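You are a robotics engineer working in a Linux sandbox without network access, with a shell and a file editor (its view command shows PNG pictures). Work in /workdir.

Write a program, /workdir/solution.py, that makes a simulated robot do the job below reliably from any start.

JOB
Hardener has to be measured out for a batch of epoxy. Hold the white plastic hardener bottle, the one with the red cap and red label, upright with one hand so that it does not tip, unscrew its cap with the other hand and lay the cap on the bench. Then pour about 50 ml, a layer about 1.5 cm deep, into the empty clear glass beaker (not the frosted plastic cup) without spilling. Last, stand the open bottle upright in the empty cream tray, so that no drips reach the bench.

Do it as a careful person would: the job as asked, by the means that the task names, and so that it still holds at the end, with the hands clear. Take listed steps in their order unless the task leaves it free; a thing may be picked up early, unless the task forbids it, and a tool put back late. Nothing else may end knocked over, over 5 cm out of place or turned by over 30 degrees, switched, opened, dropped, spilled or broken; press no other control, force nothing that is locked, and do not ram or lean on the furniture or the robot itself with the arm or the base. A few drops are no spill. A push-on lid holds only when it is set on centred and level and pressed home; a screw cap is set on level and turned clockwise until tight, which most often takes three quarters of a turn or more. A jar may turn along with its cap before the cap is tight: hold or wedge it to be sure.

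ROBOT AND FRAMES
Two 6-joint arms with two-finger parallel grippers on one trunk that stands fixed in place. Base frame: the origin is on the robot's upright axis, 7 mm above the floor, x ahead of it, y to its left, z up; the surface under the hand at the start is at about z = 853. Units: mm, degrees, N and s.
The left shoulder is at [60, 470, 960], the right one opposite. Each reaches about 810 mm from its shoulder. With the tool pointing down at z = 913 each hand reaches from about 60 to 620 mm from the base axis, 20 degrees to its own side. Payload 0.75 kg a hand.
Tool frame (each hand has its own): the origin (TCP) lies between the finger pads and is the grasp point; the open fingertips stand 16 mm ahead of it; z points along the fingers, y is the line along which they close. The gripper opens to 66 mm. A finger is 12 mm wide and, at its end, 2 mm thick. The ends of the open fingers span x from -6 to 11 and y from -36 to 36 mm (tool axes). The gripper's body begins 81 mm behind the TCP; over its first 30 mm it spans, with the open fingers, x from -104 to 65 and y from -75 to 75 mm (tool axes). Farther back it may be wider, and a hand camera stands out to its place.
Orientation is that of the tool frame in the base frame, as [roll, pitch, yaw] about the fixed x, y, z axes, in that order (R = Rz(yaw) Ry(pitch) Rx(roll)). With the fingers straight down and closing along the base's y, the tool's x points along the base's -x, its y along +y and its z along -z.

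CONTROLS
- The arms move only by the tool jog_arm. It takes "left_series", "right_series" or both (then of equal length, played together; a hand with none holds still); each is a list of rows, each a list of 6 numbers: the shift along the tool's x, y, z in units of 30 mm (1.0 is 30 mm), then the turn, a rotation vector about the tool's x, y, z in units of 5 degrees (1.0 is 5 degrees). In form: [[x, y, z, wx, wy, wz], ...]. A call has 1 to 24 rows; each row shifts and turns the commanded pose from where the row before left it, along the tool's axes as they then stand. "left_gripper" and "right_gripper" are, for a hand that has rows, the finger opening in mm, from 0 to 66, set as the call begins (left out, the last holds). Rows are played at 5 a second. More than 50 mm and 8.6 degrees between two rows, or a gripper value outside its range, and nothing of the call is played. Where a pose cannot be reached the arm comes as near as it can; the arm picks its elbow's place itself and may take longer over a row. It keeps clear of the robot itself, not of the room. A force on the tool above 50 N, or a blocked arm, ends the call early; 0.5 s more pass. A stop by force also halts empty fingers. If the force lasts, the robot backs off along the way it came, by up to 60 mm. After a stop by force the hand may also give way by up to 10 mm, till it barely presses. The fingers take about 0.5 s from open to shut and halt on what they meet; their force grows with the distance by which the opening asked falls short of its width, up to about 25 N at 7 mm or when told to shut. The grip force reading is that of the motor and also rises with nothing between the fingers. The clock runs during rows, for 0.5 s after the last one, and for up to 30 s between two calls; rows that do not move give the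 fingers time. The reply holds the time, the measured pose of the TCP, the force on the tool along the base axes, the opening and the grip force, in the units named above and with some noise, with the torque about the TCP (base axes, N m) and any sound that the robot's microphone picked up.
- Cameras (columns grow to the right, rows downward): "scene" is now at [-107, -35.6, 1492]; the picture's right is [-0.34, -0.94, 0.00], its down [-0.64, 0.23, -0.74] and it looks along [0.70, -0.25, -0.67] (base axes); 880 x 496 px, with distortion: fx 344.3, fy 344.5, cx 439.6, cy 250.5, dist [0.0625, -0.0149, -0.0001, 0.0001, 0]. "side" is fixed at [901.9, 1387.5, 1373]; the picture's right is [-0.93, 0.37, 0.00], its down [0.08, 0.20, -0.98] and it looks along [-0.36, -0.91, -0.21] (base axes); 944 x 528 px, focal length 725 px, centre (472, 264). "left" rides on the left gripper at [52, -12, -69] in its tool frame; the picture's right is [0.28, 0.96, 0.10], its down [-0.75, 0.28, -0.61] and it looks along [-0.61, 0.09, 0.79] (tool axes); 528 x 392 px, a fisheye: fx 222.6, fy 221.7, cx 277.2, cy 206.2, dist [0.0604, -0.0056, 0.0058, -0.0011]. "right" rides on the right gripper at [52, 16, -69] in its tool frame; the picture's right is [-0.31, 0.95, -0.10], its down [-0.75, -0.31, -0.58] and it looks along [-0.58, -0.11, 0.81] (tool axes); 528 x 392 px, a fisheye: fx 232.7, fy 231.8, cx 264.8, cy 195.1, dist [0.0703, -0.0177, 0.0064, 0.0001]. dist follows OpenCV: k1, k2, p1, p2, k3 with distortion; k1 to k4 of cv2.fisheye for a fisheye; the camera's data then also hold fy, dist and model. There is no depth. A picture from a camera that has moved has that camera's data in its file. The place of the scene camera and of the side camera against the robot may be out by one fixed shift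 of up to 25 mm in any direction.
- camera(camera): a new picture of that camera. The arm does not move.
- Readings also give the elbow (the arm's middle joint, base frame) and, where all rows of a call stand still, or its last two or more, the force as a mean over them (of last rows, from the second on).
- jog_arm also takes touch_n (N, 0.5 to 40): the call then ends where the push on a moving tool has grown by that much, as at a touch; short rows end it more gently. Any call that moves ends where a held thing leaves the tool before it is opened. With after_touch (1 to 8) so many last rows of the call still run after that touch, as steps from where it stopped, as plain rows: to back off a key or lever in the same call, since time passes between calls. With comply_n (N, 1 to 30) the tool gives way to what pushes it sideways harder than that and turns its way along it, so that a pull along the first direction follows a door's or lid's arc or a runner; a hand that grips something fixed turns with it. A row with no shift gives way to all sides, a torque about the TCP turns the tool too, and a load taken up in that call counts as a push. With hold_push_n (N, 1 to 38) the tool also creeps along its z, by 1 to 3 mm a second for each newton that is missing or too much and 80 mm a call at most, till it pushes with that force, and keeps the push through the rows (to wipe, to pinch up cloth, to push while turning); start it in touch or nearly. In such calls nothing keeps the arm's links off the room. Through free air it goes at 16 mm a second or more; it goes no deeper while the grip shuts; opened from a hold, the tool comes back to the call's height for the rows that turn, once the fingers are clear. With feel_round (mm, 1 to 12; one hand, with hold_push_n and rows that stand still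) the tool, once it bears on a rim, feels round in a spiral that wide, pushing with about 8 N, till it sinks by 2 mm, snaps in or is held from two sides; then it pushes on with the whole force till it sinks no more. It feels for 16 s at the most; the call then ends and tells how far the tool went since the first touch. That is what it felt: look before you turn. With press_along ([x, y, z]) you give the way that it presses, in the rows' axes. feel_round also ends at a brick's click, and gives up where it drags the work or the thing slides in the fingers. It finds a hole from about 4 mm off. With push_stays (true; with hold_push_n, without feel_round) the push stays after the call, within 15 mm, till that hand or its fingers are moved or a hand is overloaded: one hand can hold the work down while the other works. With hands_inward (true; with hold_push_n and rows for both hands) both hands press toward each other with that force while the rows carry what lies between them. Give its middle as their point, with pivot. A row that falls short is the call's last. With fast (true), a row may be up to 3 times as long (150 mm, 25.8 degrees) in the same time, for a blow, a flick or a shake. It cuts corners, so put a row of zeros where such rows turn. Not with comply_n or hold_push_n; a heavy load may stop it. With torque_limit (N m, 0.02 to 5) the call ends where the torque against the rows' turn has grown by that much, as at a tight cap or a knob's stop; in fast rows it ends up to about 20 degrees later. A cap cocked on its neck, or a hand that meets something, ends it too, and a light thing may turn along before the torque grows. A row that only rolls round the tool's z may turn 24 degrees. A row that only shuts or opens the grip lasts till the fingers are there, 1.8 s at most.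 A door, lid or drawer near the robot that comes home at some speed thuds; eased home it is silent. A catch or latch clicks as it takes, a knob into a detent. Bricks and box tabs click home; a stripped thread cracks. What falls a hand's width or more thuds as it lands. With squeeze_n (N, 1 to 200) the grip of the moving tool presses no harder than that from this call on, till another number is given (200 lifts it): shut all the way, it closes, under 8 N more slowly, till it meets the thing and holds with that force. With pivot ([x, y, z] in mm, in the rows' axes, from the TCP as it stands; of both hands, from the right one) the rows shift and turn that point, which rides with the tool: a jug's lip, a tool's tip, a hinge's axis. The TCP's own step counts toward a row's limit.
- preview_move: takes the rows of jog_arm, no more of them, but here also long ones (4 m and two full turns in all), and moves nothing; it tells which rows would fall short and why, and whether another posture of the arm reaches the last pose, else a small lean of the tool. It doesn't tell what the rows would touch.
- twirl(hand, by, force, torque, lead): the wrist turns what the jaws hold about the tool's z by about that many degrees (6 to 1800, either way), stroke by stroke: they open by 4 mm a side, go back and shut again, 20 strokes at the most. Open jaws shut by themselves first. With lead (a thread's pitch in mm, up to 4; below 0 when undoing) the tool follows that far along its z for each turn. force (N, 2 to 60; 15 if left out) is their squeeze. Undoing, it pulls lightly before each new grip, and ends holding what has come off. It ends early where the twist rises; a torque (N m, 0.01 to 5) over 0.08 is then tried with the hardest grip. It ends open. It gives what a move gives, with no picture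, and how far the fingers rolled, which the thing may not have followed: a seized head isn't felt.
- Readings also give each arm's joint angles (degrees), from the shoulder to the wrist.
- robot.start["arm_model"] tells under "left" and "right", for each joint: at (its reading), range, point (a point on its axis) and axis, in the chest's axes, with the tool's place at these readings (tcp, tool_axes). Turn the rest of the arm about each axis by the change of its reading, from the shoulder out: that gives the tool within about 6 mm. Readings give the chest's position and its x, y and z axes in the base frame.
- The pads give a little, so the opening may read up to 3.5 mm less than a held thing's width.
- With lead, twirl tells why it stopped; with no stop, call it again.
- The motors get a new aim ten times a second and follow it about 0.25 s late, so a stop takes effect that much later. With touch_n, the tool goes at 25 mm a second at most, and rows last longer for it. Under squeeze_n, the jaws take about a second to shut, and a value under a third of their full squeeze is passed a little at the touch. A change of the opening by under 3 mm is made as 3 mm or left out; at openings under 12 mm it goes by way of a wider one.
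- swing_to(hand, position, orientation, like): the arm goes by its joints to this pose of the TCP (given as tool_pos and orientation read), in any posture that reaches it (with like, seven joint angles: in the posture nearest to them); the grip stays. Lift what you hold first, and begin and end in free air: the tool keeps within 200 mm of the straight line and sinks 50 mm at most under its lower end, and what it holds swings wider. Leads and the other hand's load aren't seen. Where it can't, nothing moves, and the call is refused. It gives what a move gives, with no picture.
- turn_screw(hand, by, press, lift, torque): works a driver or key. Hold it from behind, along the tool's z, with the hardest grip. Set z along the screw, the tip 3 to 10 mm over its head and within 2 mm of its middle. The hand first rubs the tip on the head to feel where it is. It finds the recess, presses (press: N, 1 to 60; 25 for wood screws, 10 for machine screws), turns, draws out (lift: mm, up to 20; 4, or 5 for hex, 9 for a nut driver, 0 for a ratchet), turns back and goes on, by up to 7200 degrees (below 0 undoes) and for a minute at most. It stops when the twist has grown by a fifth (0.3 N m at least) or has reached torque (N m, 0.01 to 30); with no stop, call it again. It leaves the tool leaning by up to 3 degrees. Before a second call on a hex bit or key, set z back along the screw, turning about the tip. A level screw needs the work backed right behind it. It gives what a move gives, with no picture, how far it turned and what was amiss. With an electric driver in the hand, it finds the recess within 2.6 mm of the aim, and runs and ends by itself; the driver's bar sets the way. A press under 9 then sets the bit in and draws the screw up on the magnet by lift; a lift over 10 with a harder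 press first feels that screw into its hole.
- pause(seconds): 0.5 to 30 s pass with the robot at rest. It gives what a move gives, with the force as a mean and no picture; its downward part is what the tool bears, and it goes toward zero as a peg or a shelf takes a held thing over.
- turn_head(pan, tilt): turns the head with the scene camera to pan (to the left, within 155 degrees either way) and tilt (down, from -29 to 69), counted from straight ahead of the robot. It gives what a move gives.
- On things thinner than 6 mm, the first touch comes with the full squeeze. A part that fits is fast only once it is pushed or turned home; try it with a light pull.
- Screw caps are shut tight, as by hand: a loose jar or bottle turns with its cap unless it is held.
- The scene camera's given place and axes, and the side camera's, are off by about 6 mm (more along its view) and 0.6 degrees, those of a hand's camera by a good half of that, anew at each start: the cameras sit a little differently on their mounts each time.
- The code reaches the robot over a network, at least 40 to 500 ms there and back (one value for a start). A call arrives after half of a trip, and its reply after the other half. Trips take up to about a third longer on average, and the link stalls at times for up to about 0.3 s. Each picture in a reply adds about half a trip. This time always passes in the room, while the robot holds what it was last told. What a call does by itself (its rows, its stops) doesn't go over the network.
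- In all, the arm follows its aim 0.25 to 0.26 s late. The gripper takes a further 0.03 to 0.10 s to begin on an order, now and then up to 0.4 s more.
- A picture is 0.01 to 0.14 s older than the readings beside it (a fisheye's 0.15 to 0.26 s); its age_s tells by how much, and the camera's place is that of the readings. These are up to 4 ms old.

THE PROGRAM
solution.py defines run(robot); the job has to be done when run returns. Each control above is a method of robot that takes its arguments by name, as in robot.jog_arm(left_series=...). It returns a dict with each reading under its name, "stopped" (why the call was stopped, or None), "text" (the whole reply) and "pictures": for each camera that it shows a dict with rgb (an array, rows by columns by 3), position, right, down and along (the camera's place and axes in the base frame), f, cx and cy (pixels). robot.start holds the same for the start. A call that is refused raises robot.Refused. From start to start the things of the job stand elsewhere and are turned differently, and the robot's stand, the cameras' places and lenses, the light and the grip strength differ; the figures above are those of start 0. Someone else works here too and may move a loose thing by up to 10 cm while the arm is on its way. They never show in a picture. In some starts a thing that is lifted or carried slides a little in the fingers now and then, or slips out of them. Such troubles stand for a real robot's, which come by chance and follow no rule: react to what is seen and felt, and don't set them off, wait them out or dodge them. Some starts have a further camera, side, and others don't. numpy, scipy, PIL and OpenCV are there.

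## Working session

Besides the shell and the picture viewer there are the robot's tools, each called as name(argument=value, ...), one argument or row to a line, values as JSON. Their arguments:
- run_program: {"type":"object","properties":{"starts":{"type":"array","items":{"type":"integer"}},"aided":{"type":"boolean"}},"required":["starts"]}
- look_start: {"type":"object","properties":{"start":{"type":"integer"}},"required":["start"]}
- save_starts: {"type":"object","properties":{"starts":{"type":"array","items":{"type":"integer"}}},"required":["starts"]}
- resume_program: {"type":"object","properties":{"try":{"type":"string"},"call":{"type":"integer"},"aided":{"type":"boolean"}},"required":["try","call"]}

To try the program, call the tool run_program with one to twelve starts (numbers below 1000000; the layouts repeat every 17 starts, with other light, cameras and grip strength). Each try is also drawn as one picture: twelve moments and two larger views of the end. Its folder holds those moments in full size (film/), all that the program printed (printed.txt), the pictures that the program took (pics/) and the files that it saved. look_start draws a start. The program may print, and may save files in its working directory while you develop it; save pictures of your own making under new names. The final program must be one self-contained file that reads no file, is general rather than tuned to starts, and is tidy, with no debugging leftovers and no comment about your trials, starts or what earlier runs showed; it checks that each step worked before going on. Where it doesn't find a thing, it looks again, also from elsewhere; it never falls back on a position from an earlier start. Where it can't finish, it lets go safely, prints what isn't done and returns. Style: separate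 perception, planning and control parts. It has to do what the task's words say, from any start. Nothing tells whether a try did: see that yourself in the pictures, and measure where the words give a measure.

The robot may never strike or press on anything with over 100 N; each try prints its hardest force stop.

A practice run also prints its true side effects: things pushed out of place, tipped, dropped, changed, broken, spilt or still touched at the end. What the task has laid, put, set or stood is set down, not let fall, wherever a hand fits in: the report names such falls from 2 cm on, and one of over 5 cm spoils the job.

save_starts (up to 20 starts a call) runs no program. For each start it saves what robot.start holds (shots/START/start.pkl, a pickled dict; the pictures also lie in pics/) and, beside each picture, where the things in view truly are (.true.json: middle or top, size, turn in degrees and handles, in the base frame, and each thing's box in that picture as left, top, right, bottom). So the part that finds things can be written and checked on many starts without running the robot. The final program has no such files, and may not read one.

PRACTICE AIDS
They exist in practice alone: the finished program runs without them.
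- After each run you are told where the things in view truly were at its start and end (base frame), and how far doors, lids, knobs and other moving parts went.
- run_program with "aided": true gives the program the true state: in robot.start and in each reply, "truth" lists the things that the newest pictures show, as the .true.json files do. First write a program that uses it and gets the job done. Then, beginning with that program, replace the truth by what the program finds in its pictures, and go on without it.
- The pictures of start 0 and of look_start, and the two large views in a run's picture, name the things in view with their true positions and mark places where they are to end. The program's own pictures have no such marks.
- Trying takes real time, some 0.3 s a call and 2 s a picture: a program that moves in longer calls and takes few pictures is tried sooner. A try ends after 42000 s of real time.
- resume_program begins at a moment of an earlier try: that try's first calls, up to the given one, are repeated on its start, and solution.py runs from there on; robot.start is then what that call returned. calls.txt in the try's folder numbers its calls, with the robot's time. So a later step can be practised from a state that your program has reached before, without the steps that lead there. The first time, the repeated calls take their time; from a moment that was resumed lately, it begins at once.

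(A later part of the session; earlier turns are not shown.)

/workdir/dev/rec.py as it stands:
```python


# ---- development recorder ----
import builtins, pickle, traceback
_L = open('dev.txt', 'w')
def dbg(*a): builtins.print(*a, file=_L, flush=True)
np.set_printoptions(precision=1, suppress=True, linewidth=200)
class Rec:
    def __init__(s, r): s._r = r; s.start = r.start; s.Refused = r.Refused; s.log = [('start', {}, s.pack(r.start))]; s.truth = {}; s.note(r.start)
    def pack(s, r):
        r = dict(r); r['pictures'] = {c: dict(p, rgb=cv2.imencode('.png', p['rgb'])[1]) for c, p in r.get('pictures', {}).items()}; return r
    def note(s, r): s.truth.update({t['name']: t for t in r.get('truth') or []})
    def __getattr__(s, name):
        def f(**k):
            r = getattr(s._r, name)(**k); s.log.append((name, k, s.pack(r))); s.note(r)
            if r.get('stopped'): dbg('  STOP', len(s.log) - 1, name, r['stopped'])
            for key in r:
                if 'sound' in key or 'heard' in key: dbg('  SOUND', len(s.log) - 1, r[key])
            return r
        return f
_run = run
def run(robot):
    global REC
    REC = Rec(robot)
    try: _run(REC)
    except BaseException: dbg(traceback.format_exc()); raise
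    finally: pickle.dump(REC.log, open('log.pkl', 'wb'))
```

View /workdir/runs/010_start38/film.png

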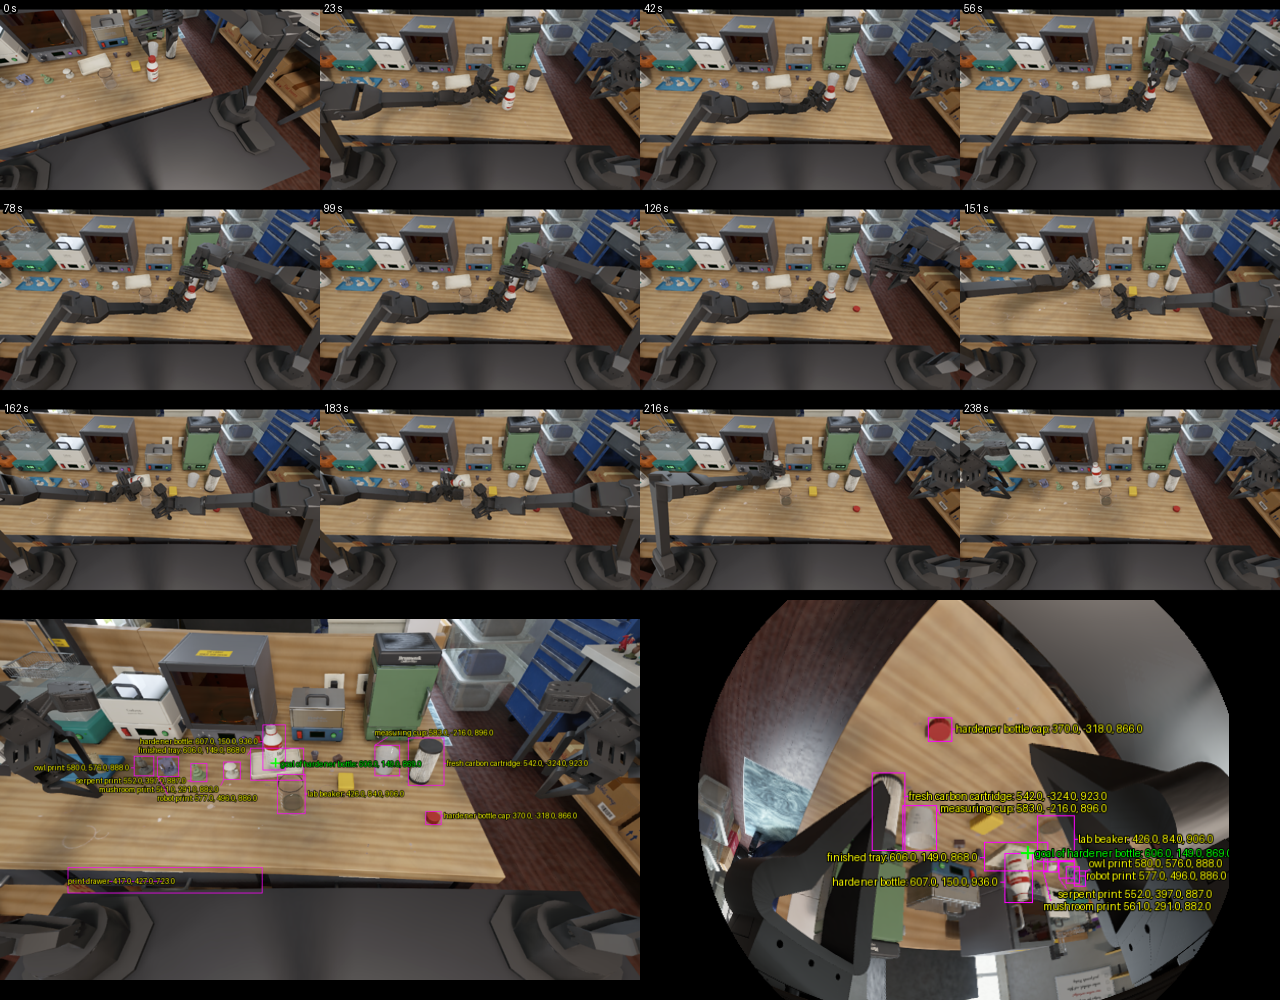

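```bash
cd /workdir; ls -la . dev runs; wc -l dev/*.py; cat dev/build.sh
```

```text
.:
total 108
drwxr-xr-x  8 agent agent  4096 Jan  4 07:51 .
drwxr-xr-x 22 root  root   4096 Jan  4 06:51 ..
drwxr-xr-x  2 agent agent  4096 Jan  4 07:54 __pycache__
drwxr-xr-x  2 agent agent  4096 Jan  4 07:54 dev
drwxr-xr-x  2 agent agent  4096 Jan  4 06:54 pics
drwxr-xr-x 28 agent agent  4096 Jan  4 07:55 runs
drwxr-xr-x 25 agent agent  4096 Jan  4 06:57 shots
-rw-r--r--  1 agent agent   457 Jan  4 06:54 show_truth.py
-rw-r--r--  1 agent agent 71337 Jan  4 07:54 solution.py
drwxr-xr-x  3 agent agent  4096 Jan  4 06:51 start0

dev:
total 176
drwxr-xr-x 2 agent agent  4096 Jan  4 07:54 .
drwxr-xr-x 8 agent agent  4096 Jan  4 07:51 ..
-rw-r--r-- 1 agent agent  2875 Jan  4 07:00 base0.py
-rwxr-xr-x 1 agent agent   127 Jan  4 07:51 build.sh
-rw-r--r-- 1 agent agent  1798 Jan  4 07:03 cal.py
-rw-r--r-- 1 agent agent  1254 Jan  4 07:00 camlib.py
-rw-r--r-- 1 agent agent  1798 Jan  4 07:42 dv.py
-rw-r--r-- 1 agent agent  1190 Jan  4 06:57 e1.py
-rw-r--r-- 1 agent agent  1539 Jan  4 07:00 e2.py
-rw-r--r-- 1 agent agent  1794 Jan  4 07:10 e3.py
-rw-r--r-- 1 agent agent  1932 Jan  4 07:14 e4.py
-rw-r--r-- 1 agent agent   266 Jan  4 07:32 e5.py
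-rw-r--r-- 1 agent agent   958 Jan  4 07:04 fing.py
-rw-r--r-- 1 agent agent   355 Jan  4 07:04 fing2.py
-rw-r--r-- 1 agent agent  1174 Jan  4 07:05 fing3.py
-rw-r--r-- 1 agent agent  2538 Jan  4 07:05 fing4.py
-rw-r--r-- 1 agent agent  1415 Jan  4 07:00 fr.py
-rw-r--r-- 1 agent agent   705 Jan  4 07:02 mont.py
-rw-r--r-- 1 agent agent  7901 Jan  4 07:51 p00_head.py
-rw-r--r-- 1 agent agent 12930 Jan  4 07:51 p10_view.py
-rw-r--r-- 1 agent agent 11864 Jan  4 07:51 p20_find.py
-rw-r--r-- 1 agent agent 12189 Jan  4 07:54 p30_plan.py
-rw-r--r-- 1 agent agent  9951 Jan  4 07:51 p50_control.py
-rw-r--r-- 1 agent agent 13606 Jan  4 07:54 p60_job.py
-rw-r--r-- 1 agent agent  1003 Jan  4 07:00 prof.py
-rw-r--r-- 1 agent agent  1190 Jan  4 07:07 rec.py
-rw-r--r-- 1 agent agent   999 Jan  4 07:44 t1.py
-rw-r--r-- 1 agent agent   728 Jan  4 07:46 t2.py
-rw-r--r-- 1 agent agent  1290 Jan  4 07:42 t3.py
-rw-r--r-- 1 agent agent  2216 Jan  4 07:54 t4.py
-rw-r--r-- 1 agent agent  1706 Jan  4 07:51 x_common.py

runs:
total 112
drwxr-xr-x 28 agent agent 4096 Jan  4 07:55 .
drwxr-xr-x  8 agent agent 4096 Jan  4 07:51 ..
drwxr-xr-x  4 agent agent 4096 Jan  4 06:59 003_start4
drwxr-xr-x  4 agent agent 4096 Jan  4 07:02 004_start13
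drwxr-xr-x  4 agent agent 4096 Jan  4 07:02 004_start4
drwxr-xr-x  4 agent agent 4096 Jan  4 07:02 004_start8
drwxr-xr-x  4 agent agent 4096 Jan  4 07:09 005_start13
drwxr-xr-x  4 agent agent 4096 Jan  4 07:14 006_start13
drwxr-xr-x  4 agent agent 4096 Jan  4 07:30 007_start13
drwxr-xr-x  4 agent agent 4096 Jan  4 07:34 008_start19
drwxr-xr-x  4 agent agent 4096 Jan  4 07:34 008_start20
drwxr-xr-x  4 agent agent 4096 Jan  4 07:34 008_start21
drwxr-xr-x  4 agent agent 4096 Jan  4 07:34 008_start22
drwxr-xr-x  4 agent agent 4096 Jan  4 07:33 008_start23
drwxr-xr-x  4 agent agent 4096 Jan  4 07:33 008_start24
drwxr-xr-x  4 agent agent 4096 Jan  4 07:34 008_start25
drwxr-xr-x  4 agent agent 4096 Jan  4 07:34 008_start26
drwxr-xr-x  4 agent agent 4096 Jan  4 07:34 008_start27
drwxr-xr-x  4 agent agent 4096 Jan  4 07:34 008_start28
drwxr-xr-x  4 agent agent 4096 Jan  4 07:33 008_start29
drwxr-xr-x  4 agent agent 4096 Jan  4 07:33 008_start30
drwxr-xr-x  4 agent agent 4096 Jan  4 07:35 009_start31
drwxr-xr-x  4 agent agent 4096 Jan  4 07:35 009_start32
drwxr-xr-x  4 agent agent 4096 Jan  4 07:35 009_start33
drwxr-xr-x  4 agent agent 4096 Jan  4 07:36 009_start34
drwxr-xr-x  4 agent agent 4096 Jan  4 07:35 009_start35
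drwxr-xr-x  4 agent agent 4096 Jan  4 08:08 010_start38
drwxr-xr-x  4 agent agent 4096 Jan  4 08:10 010_start44
   56 dev/base0.py
   29 dev/cal.py
   22 dev/camlib.py
   32 dev/dv.py
   22 dev/e1.py
   26 dev/e2.py
   32 dev/e3.py
   28 dev/e4.py
    5 dev/e5.py
   19 dev/fing.py
    7 dev/fing2.py
   17 dev/fing3.py
   44 dev/fing4.py
   30 dev/fr.py
   15 dev/mont.py
  194 dev/p00_head.py
  289 dev/p10_view.py
  212 dev/p20_find.py
  222 dev/p30_plan.py
  214 dev/p50_control.py
  306 dev/p60_job.py
   18 dev/prof.py
   27 dev/rec.py
   16 dev/t1.py
   11 dev/t2.py
   20 dev/t3.py
   30 dev/t4.py
   31 dev/x_common.py
 1974 total
#!/bin/bash
cd /workdir/dev; cat p[0-9][0-9]_*.py $1 x_common.py rec.py > ../solution.py; python3 -m py_compile ../solution.py
```

```bash
cd /workdir/dev; cat p00_head.py p10_view.py
```

```text
"""Measure out hardener: open the bottle, pour 50 ml into the beaker, stand the bottle in the tray.

Units are mm, degrees, N and ml. The parts are: geometry, perception, planning, control, the job.
"""
from dataclasses import dataclass
from functools import cached_property, partial
from itertools import product

import cv2
import numpy as np
from scipy import ndimage
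from scipy.spatial.transform import Rotation


class Trouble(Exception):
    """A step that did not work."""


# ======================================================================================
# Geometry
# ======================================================================================

UP = np.array([0.0, 0.0, 1.0])

BOTTLE_RADIUS, BOTTLE_HEIGHT, MOUTH_RADIUS = 30.0, 148.0, 14.5
BOTTLE_PROFILE = ((0, 28), (2, 30), (100, 30), (105, 28.8), (128, 16.5))  # (height, radius)
LABEL_BAND = (78.0, 98.0)
NECK_RING = ((129.5, 17.2), (131.5, 17.2))
CAP_RADIUS, CAP_HEIGHT, CAP_TOP = 18.0, 16.0, 151.5
BEAKER_RADIUS, BEAKER_BORE, BEAKER_HEIGHT = 34.5, 32.5, 94.0
TRAY_HALF, TRAY_HEIGHT, TRAY_CORNER = np.array([85.0, 60.0]), 20.0, 9.0

# The straight edges of an open finger, in the tool frame.
FINGER_EDGES = np.array([
    [[-0.5, 33.0, 15.8], [-23.6, 39.2, -48.9]], [[7.6, 33.0, 16.1], [-1.4, 33.0, 16.1]],
    [[9.3, 34.8, 16.4], [20.3, 58.4, -38.4]], [[3.1, 35.1, -2.4], [11.3, 38.9, -42.9]],
    [[2.8, 34.9, -2.8], [-15.9, 39.9, -54.7]], [[-16.1, 40.1, -55.4], [11.7, 40.1, -55.6]]])
OPEN = 66.0

# Balls (x, y, z, radius) that enclose a hand, in the tool frame, the bottle and the cap.
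HAND_BALLS = np.array(
    [[x, side * y, z, radius] for side in (-1, 1) for x, y, z, radius in (
        (3, 34, 6, 9), (0, 39, -18, 14), (-2, 46, -45, 22), (0, 54, -90, 30), (0, 18, -95, 32), (56, 13, -76, 12))]
    + [[-45, 0, -125, 22], [-84, 0, -115, 31], [0, 0, -130, 34], [0, 0, -165, 32]], float)
BOTTLE_BALLS = np.array([[0, 0, 22, 33], [0, 0, 55, 32], [0, 0, 90, 32], [0, 0, 135, 20]], float)
CAP_BALLS = np.array([[0, 0, 8, 18]], float)
NO_BALLS = np.zeros((0, 4))


def unit(v):
    v = np.asarray(v, float)
    return v / np.maximum(np.linalg.norm(v, axis=-1, keepdims=True), 1e-12)


def turn(vector):
    """Rotation matrix (or matrices) of a rotation vector in degrees."""
    return Rotation.from_rotvec(np.asarray(vector, float), degrees=True).as_matrix()


def turn_vector(matrix):
    return Rotation.from_matrix(matrix).as_rotvec(degrees=True)


def turn_between(a, b):
    """The smallest rotation that takes direction a to direction b."""
    return turn(unit(np.cross(a, b)) * angle_between(a, b))


def angle_between(a, b):
    return float(np.degrees(np.arctan2(np.linalg.norm(np.cross(a, b)), np.dot(a, b))))


def bearing(v):
    return float(np.degrees(np.arctan2(v[1], v[0])))


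def level(heading):
    """Horizontal unit vector with the given bearing."""
    return np.array([np.cos(np.radians(heading)), np.sin(np.radians(heading)), 0.0])


def hand_axes(heading, dip, roll=0.0):
    """Tool axes with the fingers along a bearing, dipped below level and rolled about themselves."""
    return turn([0, 0, heading]) @ turn([0, 90 + dip, 0]) @ turn([0, 0, roll])


def circle(height, radius, count=48):
    a = np.linspace(0, 2 * np.pi, count, endpoint=False)
    return np.c_[radius * np.cos(a), radius * np.sin(a), np.full(count, float(height))]


def gaps_between(balls, others):
    """The distance from each ball to the nearest of the others."""
    return (np.linalg.norm(balls[:, None, :3] - others[:, :3], axis=-1) - others[:, 3]).min(1, initial=1e3) - balls[:, 3]


class Pose:
    """A place and three axes."""

    def __init__(self, place=(0, 0, 0), axes=None):
        self.place = np.array(place, float)
        self.axes = np.eye(3) if axes is None else np.array(axes, float)

    def __matmul__(self, other):
        return Pose(self.outward(other.place), self.axes @ other.axes)

    def inverse(self):
        return Pose(-self.place @ self.axes, self.axes.T)

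    def outward(self, points):
        return np.asarray(points, float) @ self.axes.T + self.place

    def inward(self, points):
        return (np.asarray(points, float) - self.place) @ self.axes

    def carry(self, balls):
        return np.c_[self.outward(balls[:, :3]), balls[:, 3]]

    def shifted(self, by):
        return Pose(self.place + by, self.axes)

    @property
    def z(self):
        return self.axes[:, 2]


def between(start, end, share):
    return Pose(start.place + share * (end.place - start.place),
                start.axes @ turn(share * turn_vector(start.axes.T @ end.axes)))


def straight(start, end, pace):
    """Poses on the straight way, about pace mm (or a quarter as many degrees) apart."""
    length = max(np.linalg.norm(end.place - start.place), 4 * np.linalg.norm(turn_vector(start.axes.T @ end.axes)))
    count = max(1, int(np.ceil(length / pace)))
    return [between(start, end, (i + 1) / count) for i in range(count)]


def through(corners, pace):
    return [pose for start, end in zip(corners, corners[1:]) for pose in straight(start, end, pace)]


class Kinematics:
    """Closed form kinematics of an arm: waist, shoulder, elbow, forearm roll, wrist bend, wrist roll."""

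    USED = [0, 1, 3, 4, 5, 6]

    def __init__(self, start, hand):
        model = start["arm_model"][hand]
        shoulder, elbow, wrist = np.array(model["point"])[[1, 3, 5]]
        mirror = np.sign(model["axis"][0][2])
        self.signs = np.array([mirror, 1, 1, mirror, 1, mirror])
        self.limits = np.sort(np.array(model["range"])[self.USED] * self.signs[:, None])
        self.shoulder = shoulder + start["chest position"]
        self.upper, self.fore, self.hand = np.linalg.norm([elbow - shoulder, wrist - elbow, model["tcp"] - wrist], axis=1)
        upper = (elbow - shoulder) @ turn([0, 0, mirror * model["at"][0]])
        self.crook = np.degrees(np.arctan2(upper[0], upper[2])) - model["at"][1]

    def links(self, joints):
        """Elbow, wrist and tool pose."""
        waist = turn([0, 0, joints[0]])
        elbow = self.shoulder + self.upper * (waist @ turn([0, joints[1] + self.crook, 0]))[:, 2]
        forearm = waist @ turn([0, joints[1] + joints[2], 0])
        wrist = elbow + self.fore * forearm[:, 2]
        axes = forearm @ Rotation.from_euler("ZYZ", joints[3:], degrees=True).as_matrix()
        return elbow, wrist, Pose(wrist + self.hand * axes[:, 2], axes)

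    def pose(self, joints):
        return self.links(joints)[2]

    def balls(self, joints):
        """Balls that enclose the hand and the arm."""
        elbow, wrist, tool = self.links(joints)
        arm = np.vstack([np.linspace(wrist, elbow, 8), np.linspace(elbow, self.shoulder, 7)[1:-2]])
        return np.vstack([tool.carry(HAND_BALLS), np.c_[arm, np.full(len(arm), 36)]])

    def joints(self, pose, twist=0.0):
        """Joint angles for a tool pose, with the forearm's roll near a given twist; None if it is out of reach."""
        span = pose.place - self.hand * pose.z - self.shoulder
        length = np.linalg.norm(span)
        if not 100 < length < self.upper + self.fore:
            return None
        lean = angle_between(UP, span)
        near, far = (np.degrees(np.arccos((a * a + length ** 2 - b * b) / (2 * a * length)))
                     for a, b in ((self.upper, self.fore), (self.fore, self.upper)))
        shoulder = lean - near - self.crook
        wrist = (turn([0, 0, bearing(span)]) @ turn([0, lean + far, 0])).T @ pose.axes
        twist = twist + (bearing(wrist[:, 2]) - twist + 90) % 180 - 90
        rest = turn([0, 0, -twist]) @ wrist
        joints = np.array([bearing(span), shoulder, lean + far - shoulder, twist,
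                           np.degrees(np.arctan2(rest[0, 2], rest[2, 2])), np.degrees(np.arctan2(rest[1, 0], rest[1, 1]))])
        return joints if np.all((joints > self.limits[:, 0]) & (joints < self.limits[:, 1])) else None


# ======================================================================================
# Perception
# ======================================================================================

RED_EDGE, PALE_EDGE, ANY_EDGE, DARK_LINE = range(4)


def blur(image, sigma):
    return cv2.GaussianBlur(image, (0, 0), sigma)


def sample(image, pixels):
    """Bilinear samples at a 2D array of pixels; zero outside of the picture."""
    return cv2.remap(image, np.clip(pixels, -1e4, 1e4).astype(np.float32), None, cv2.INTER_LINEAR)


def pick(image, pixels):
    """The values at the nearest pixels."""
    x, y = np.moveaxis(np.clip(np.round(pixels), 0, np.array(image.shape[1::-1]) - 1).astype(int), -1, 0)
    return image[y, x]


def disc(radius):
    return cv2.getStructuringElement(cv2.MORPH_ELLIPSE, (2 * radius + 1,) * 2)


def widen(mask, margin):
    return cv2.dilate(mask.astype(np.uint8), disc(margin)) > 0


def gradient(image):
    return np.stack([cv2.Scharr(image, -1, 1, 0), cv2.Scharr(image, -1, 0, 1)], -1) / 32


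class View:
    """A picture with its lens and the pose of its camera."""

    def __init__(self, picture, correction=Pose()):
        self.rgb = np.asarray(picture["rgb"], np.float32)
        u, _, vt = np.linalg.svd(np.array([picture[k] for k in ("right", "down", "along")], float).T)
        self.pose = correction @ Pose(picture["position"], u @ vt)
        self.focal = np.array([picture["f"], picture.get("fy", picture["f"])], float)
        self.centre = np.array([picture["cx"], picture["cy"]], float)
        self.fisheye = picture.get("model") == "fisheye"
        self.lens = np.r_[picture.get("dist", []), np.zeros(5)][:5]
        self.hidden = np.zeros(self.rgb.shape[:2], bool)  # pixels that the robot covers
        self._blurred = {}

    def project(self, points):
        x, y, z = np.moveaxis(self.pose.inward(points), -1, 0)
        k = self.lens
        if self.fisheye:
            radius = np.maximum(np.hypot(x, y), 1e-9)
            angle = np.minimum(np.arctan2(radius, z), 1.7)
            s = angle * angle
            gain = angle * (1 + s * (k[0] + s * (k[1] + s * (k[2] + s * k[3])))) / radius
            u, v = x * gain, y * gain
        else:
            x, y = x / np.maximum(z, 1), y / np.maximum(z, 1)
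            s = np.minimum(x * x + y * y, 2.5)
            gain = 1 + s * (k[0] + s * (k[1] + s * k[4]))
            u = x * gain + 2 * k[2] * x * y + k[3] * (s + 2 * x * x)
            v = y * gain + 2 * k[3] * x * y + k[2] * (s + 2 * y * y)
        return np.stack([u, v], -1) * self.focal + self.centre

    def shows(self, pixels):
        size = np.array(self.rgb.shape[1::-1])
        return np.all((pixels > 2) & (pixels < size - 3), axis=-1) & ~pick(self.hidden, pixels)

    def cover(self, *clouds, margin=0):
        """The pixels of convex solids, each given by points."""
        mask = np.zeros(self.hidden.shape, np.uint8)
        for cloud in clouds:
            cv2.fillConvexPoly(mask, cv2.convexHull(np.round(self.project(cloud)).astype(np.int32)), 1)
        return widen(mask, margin)

    def cover_balls(self, balls, spare):
        return self.cover(*(ball[:3] + (ball[3] + spare) * BALL_SOLID for ball in balls))

    @cached_property
    def _fields(self):
        """For each kind of edge, its direction at every pixel, scaled by its clarity (0 to 1).

        Edges without a bright and a dark side are stored by their doubled angle.
        """
        image = blur(self.rgb, 0.8)
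        red, green, blue = np.moveaxis(image, -1, 0)
        light = blur(image.mean(2), 5)[..., None] + 40
        gx, gy = np.moveaxis(gradient(image), -1, 0)
        spread = np.stack([(gx * gx - gy * gy).mean(2), 2 * (gx * gy).mean(2)], -1)
        spread /= np.sqrt(np.linalg.norm(spread, axis=-1, keepdims=True)) + 1e-6
        bend = gradient(gradient(image.mean(2)))
        valley = np.stack([bend[..., 0, 0] - bend[..., 1, 1], 2 * bend[..., 0, 1]], -1)
        valley *= (bend[..., 0, 0] + bend[..., 1, 1] > 0)[..., None]
        fields = []
        for field, faint in ((-gradient(red - 2 * green + blue), 0.04), (gradient(red - blue), 0.025),
                             (spread, 0.025), (valley, 0.012)):
            field = field / light
            strongest = cv2.dilate(np.linalg.norm(field, axis=-1), np.ones((5, 5), np.uint8))
            fields.append(field / np.hypot(strongest, faint)[..., None])
        return fields

    def edge_match(self, kinds, pixels, normals, sigma=0):
        """How well the picture shows each expected edge; pixels is (tries, edges, 2)."""
        match = np.zeros(pixels.shape[:2], np.float32)
        for kind in np.unique(kinds):
            if (kind, sigma) not in self._blurred:
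                field = self._fields[kind]
                self._blurred[kind, sigma] = blur(field, sigma) * np.float32(np.hypot(1, sigma / 1.2)) if sigma else field
            own = kinds == kind
            nx, ny = normals[own].T
            wanted = np.c_[nx, ny] if kind in (RED_EDGE, PALE_EDGE) else np.c_[nx * nx - ny * ny, 2 * nx * ny]
            match[:, own] = (sample(self._blurred[kind, sigma], pixels[:, own]) * wanted).sum(-1)
        return match


# An outline is an array with one row for each piece of edge: point (3), tangent (3), kind.
# Seen from the eye, the thing lies to the right of the tangent.

def edge_rows(points, tangents, kind):
    return np.c_[points, unit(tangents), np.broadcast_to(kind, len(points))]


def flatten(points, eye, towards):
    """Perspective coordinates of points for an eye that looks at a given place."""
    local = (points - eye) @ turn_between(UP, towards - eye + [1e-3, 0, 0])
    return (1000 * local[:, :2] / np.maximum(local[:, 2:], 1)).astype(np.float32)


def silhouette(cloud, eye, kind, count):
    flat = flatten(cloud, eye, cloud.mean(0))
    hull = cv2.convexHull(flat, returnPoints=False)[:, 0]
    hull = np.r_[hull, hull[0]]
    run = np.r_[0, np.cumsum(np.linalg.norm(np.diff(flat[hull], axis=0), axis=1))]
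    at = (np.arange(count) + 0.5) * run[-1] / count

    def along(s):
        return np.stack([np.interp(s, run, c) for c in cloud[hull].T], -1)

    half = 0.3 * run[-1] / count
    return edge_rows(along(at), along(at + half) - along(at - half), kind)


def outside(outline, cloud, eye):
    """The part of an outline that is not seen against a convex solid."""
    hull = cv2.convexHull(flatten(cloud, eye, cloud.mean(0)))
    flat = flatten(outline[:, :3], eye, cloud.mean(0))
    return outline[[cv2.pointPolygonTest(hull, tuple(map(float, p)), False) < 0 for p in flat]]


def ring(height, radius, kind, count, sense=1):
    points = circle(height, radius, count)
    return edge_rows(points, sense * np.cross(UP, points), kind)


def facing(outline, eye):
    """The part of a ring on an upright cylinder that faces the eye."""
    points = outline[:, :3]
    return outline[(unit(points * [1, 1, 0]) * unit(eye - points)).sum(1) > 0.25]


def lathe(profile, count=48):
    return np.vstack([circle(height, radius, count) for height, radius in profile])


BODY_SOLID = lathe(BOTTLE_PROFILE)
NECK_SOLID = lathe(NECK_RING + ((BOTTLE_HEIGHT, MOUTH_RADIUS),))
CAP_SOLID = lathe(((0, CAP_RADIUS), (CAP_HEIGHT - 1, CAP_RADIUS), (CAP_HEIGHT, CAP_RADIUS - 1)))
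BEAKER_SOLID = lathe(((0, BEAKER_RADIUS - 1), (BEAKER_HEIGHT, BEAKER_RADIUS - 1)))
TRAY_SOLID = np.vstack([lathe(((1, TRAY_CORNER), (TRAY_HEIGHT, TRAY_CORNER)), 16) + [*(TRAY_HALF - TRAY_CORNER) * (x, y), 0]
                        for x in (-1, 1) for y in (-1, 1)])
BALL_SOLID = lathe([(np.cos(a), np.sin(a)) for a in np.linspace(0, np.pi, 7)], 12)


def bottle_outline(eye, capped=True):
    head = np.vstack([NECK_SOLID, CAP_SOLID + (CAP_TOP - CAP_HEIGHT) * UP]) if capped else NECK_SOLID
    sides = outside(silhouette(BODY_SOLID, eye, ANY_EDGE, 90), head, eye)
    top = silhouette(head, eye, RED_EDGE if capped else ANY_EDGE, 50)
    if eye[2] < NECK_RING[0][0]:
        top = outside(top, BODY_SOLID, eye)
    bands = [facing(ring(height, BOTTLE_RADIUS, RED_EDGE, 48, sense), eye) for height, sense in zip(LABEL_BAND, (-1, 1))]
    return np.vstack([sides, top] + bands)


def cap_outline(eye):
    return silhouette(CAP_SOLID, eye, RED_EDGE, 50)


def beaker_outline(eye):
    walls = silhouette(BEAKER_SOLID, eye, ANY_EDGE, 40)
    return np.vstack([ring(BEAKER_HEIGHT, BEAKER_RADIUS, DARK_LINE, 64), walls[walls[:, 2] < BEAKER_HEIGHT - 5]])


def tray_outline(eye):
    return silhouette(TRAY_SOLID, eye, PALE_EDGE, 80)


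def finger_outline(eye):
    rows = []
    for side in (-1, 1):
        for a, b in FINGER_EDGES * [1, side, 1]:
            share = np.linspace(0.08, 0.92, int(np.linalg.norm(b - a) / 3.5) + 3)[:, None]
            rows.append(edge_rows(a + share * (b - a), np.tile(b - a, (len(share), 1)), ANY_EDGE))
    return np.vstack(rows)


def place_outline(view, shape, pose, whole=False):
    """The visible (or whole) outline of a thing: its points, their normals in the picture and their kinds."""
    outline = shape(pose.inward(view.pose.place))
    points = pose.outward(outline[:, :3])
    pixels = view.project(points)
    tangents = unit(view.project(points + 0.1 * outline[:, 3:6] @ pose.axes.T) - pixels)
    seen = view.shows(pixels) | whole
    return points[seen], (tangents[:, ::-1] * [1, -1])[seen], outline[seen, 6].astype(int)


def nudged(pose, step, pivot):
    """The pose after a shift (3) and a turn (3) about a pivot."""
    rotation = turn(step[3:])
    return Pose(pivot + rotation @ (pose.place - pivot) + step[:3], rotation @ pose.axes)


def pixel_slopes(view, points, freedom, pivot):
    """Pixels of the points and how they move with each row of freedom."""
    pixels = view.project(points)
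    moves = freedom[:, None, :3] + np.cross(np.radians(freedom[:, None, 3:]), points - pivot)
    return pixels, (view.project(points + 1e-3 * moves) - pixels) * 1e3


def search_pose(view, shape, pose, freedom, pivot, rng):
    """Coarse to fine random search for the pose whose outline lies best on the edges."""
    spread, total = np.eye(len(freedom)), np.zeros(len(freedom))
    for sigma in (6, 4, 2.5, 1.5, 1):
        points, normals, kinds = place_outline(view, shape, pose)
        if len(points) < 12:
            break
        pixels, slopes = pixel_slopes(view, points, freedom, pivot)
        if sigma > 1 and np.sqrt((slopes ** 2).sum(0).mean()) < sigma:
            continue
        best = np.zeros(len(freedom))
        for _ in range(2):
            tries = rng.multivariate_normal(best, spread, 1200)
            score = view.edge_match(kinds, pixels + np.tensordot(tries, slopes, 1), normals, sigma).mean(1)
            elite = tries[np.argsort(0.004 * ((tries + total) ** 2).sum(1) - score)[:40]]
            best, spread = elite[:15].mean(0), 1.6 * np.atleast_2d(np.cov(elite.T)) + 0.01 * spread
        pose, total = nudged(pose, best @ freedom, pivot), total + best
    return pose, total


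@dataclass
class Fit:
    pose: Pose
    support: float          # the share of the outline that the picture confirms
    steps: np.ndarray       # how much of each freedom was used
    covariance: np.ndarray  # of the steps


def fit_pose(view, shape, guess, freedom, pivot=None, attempts=2):
    """Fit a shape to a picture. Each row of freedom is a likely shift (3) and turn (3) from the guess."""
    pivot = guess.place if pivot is None else pivot
    freedom = np.asarray(freedom, float)
    offsets = np.arange(-3, 3.01, 0.125)
    fits = []
    for attempt in range(attempts):
        pose, total = search_pose(view, shape, guess, freedom, pivot, np.random.default_rng(attempt))
        support, certainty = 0.0, np.eye(len(freedom))
        for tolerance in (2.5, 2, 1.5, 1.5, 1.2, 1.2, 1.2):
            points, normals, kinds = place_outline(view, shape, pose)
            if len(points) < 12:
                break
            pixels, slopes = pixel_slopes(view, points, freedom, pivot)
            match = view.edge_match(kinds, pixels + offsets[:, None, None] * normals, normals)
            gaps = offsets[match.argmax(0)]
            weights = np.clip(2 * match.max(0) - 0.5, 0, 1) * np.clip(1 - (gaps / (1.5 * tolerance)) ** 2, 0, 1) ** 2
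            rows = (slopes * normals).sum(-1)
            certainty = (rows * weights) @ rows.T + np.eye(len(rows))
            step = np.linalg.solve(certainty, rows @ (weights * gaps) - total)
            pose, total, support = nudged(pose, step @ freedom, pivot), total + step, float(weights.mean())
        fits.append(Fit(pose, support, total, np.linalg.inv(certainty)))
    return max(fits, key=lambda fit: fit.support)


def together(things):
    """One shape made of several things."""
    def outline(eye):
        parts = [(thing.shape(thing.pose.inward(eye)), thing.pose) for thing in things]
        return np.vstack([np.c_[pose.outward(rows[:, :3]), rows[:, 3:6] @ pose.axes.T, rows[:, 6]] for rows, pose in parts])
    return outline
```

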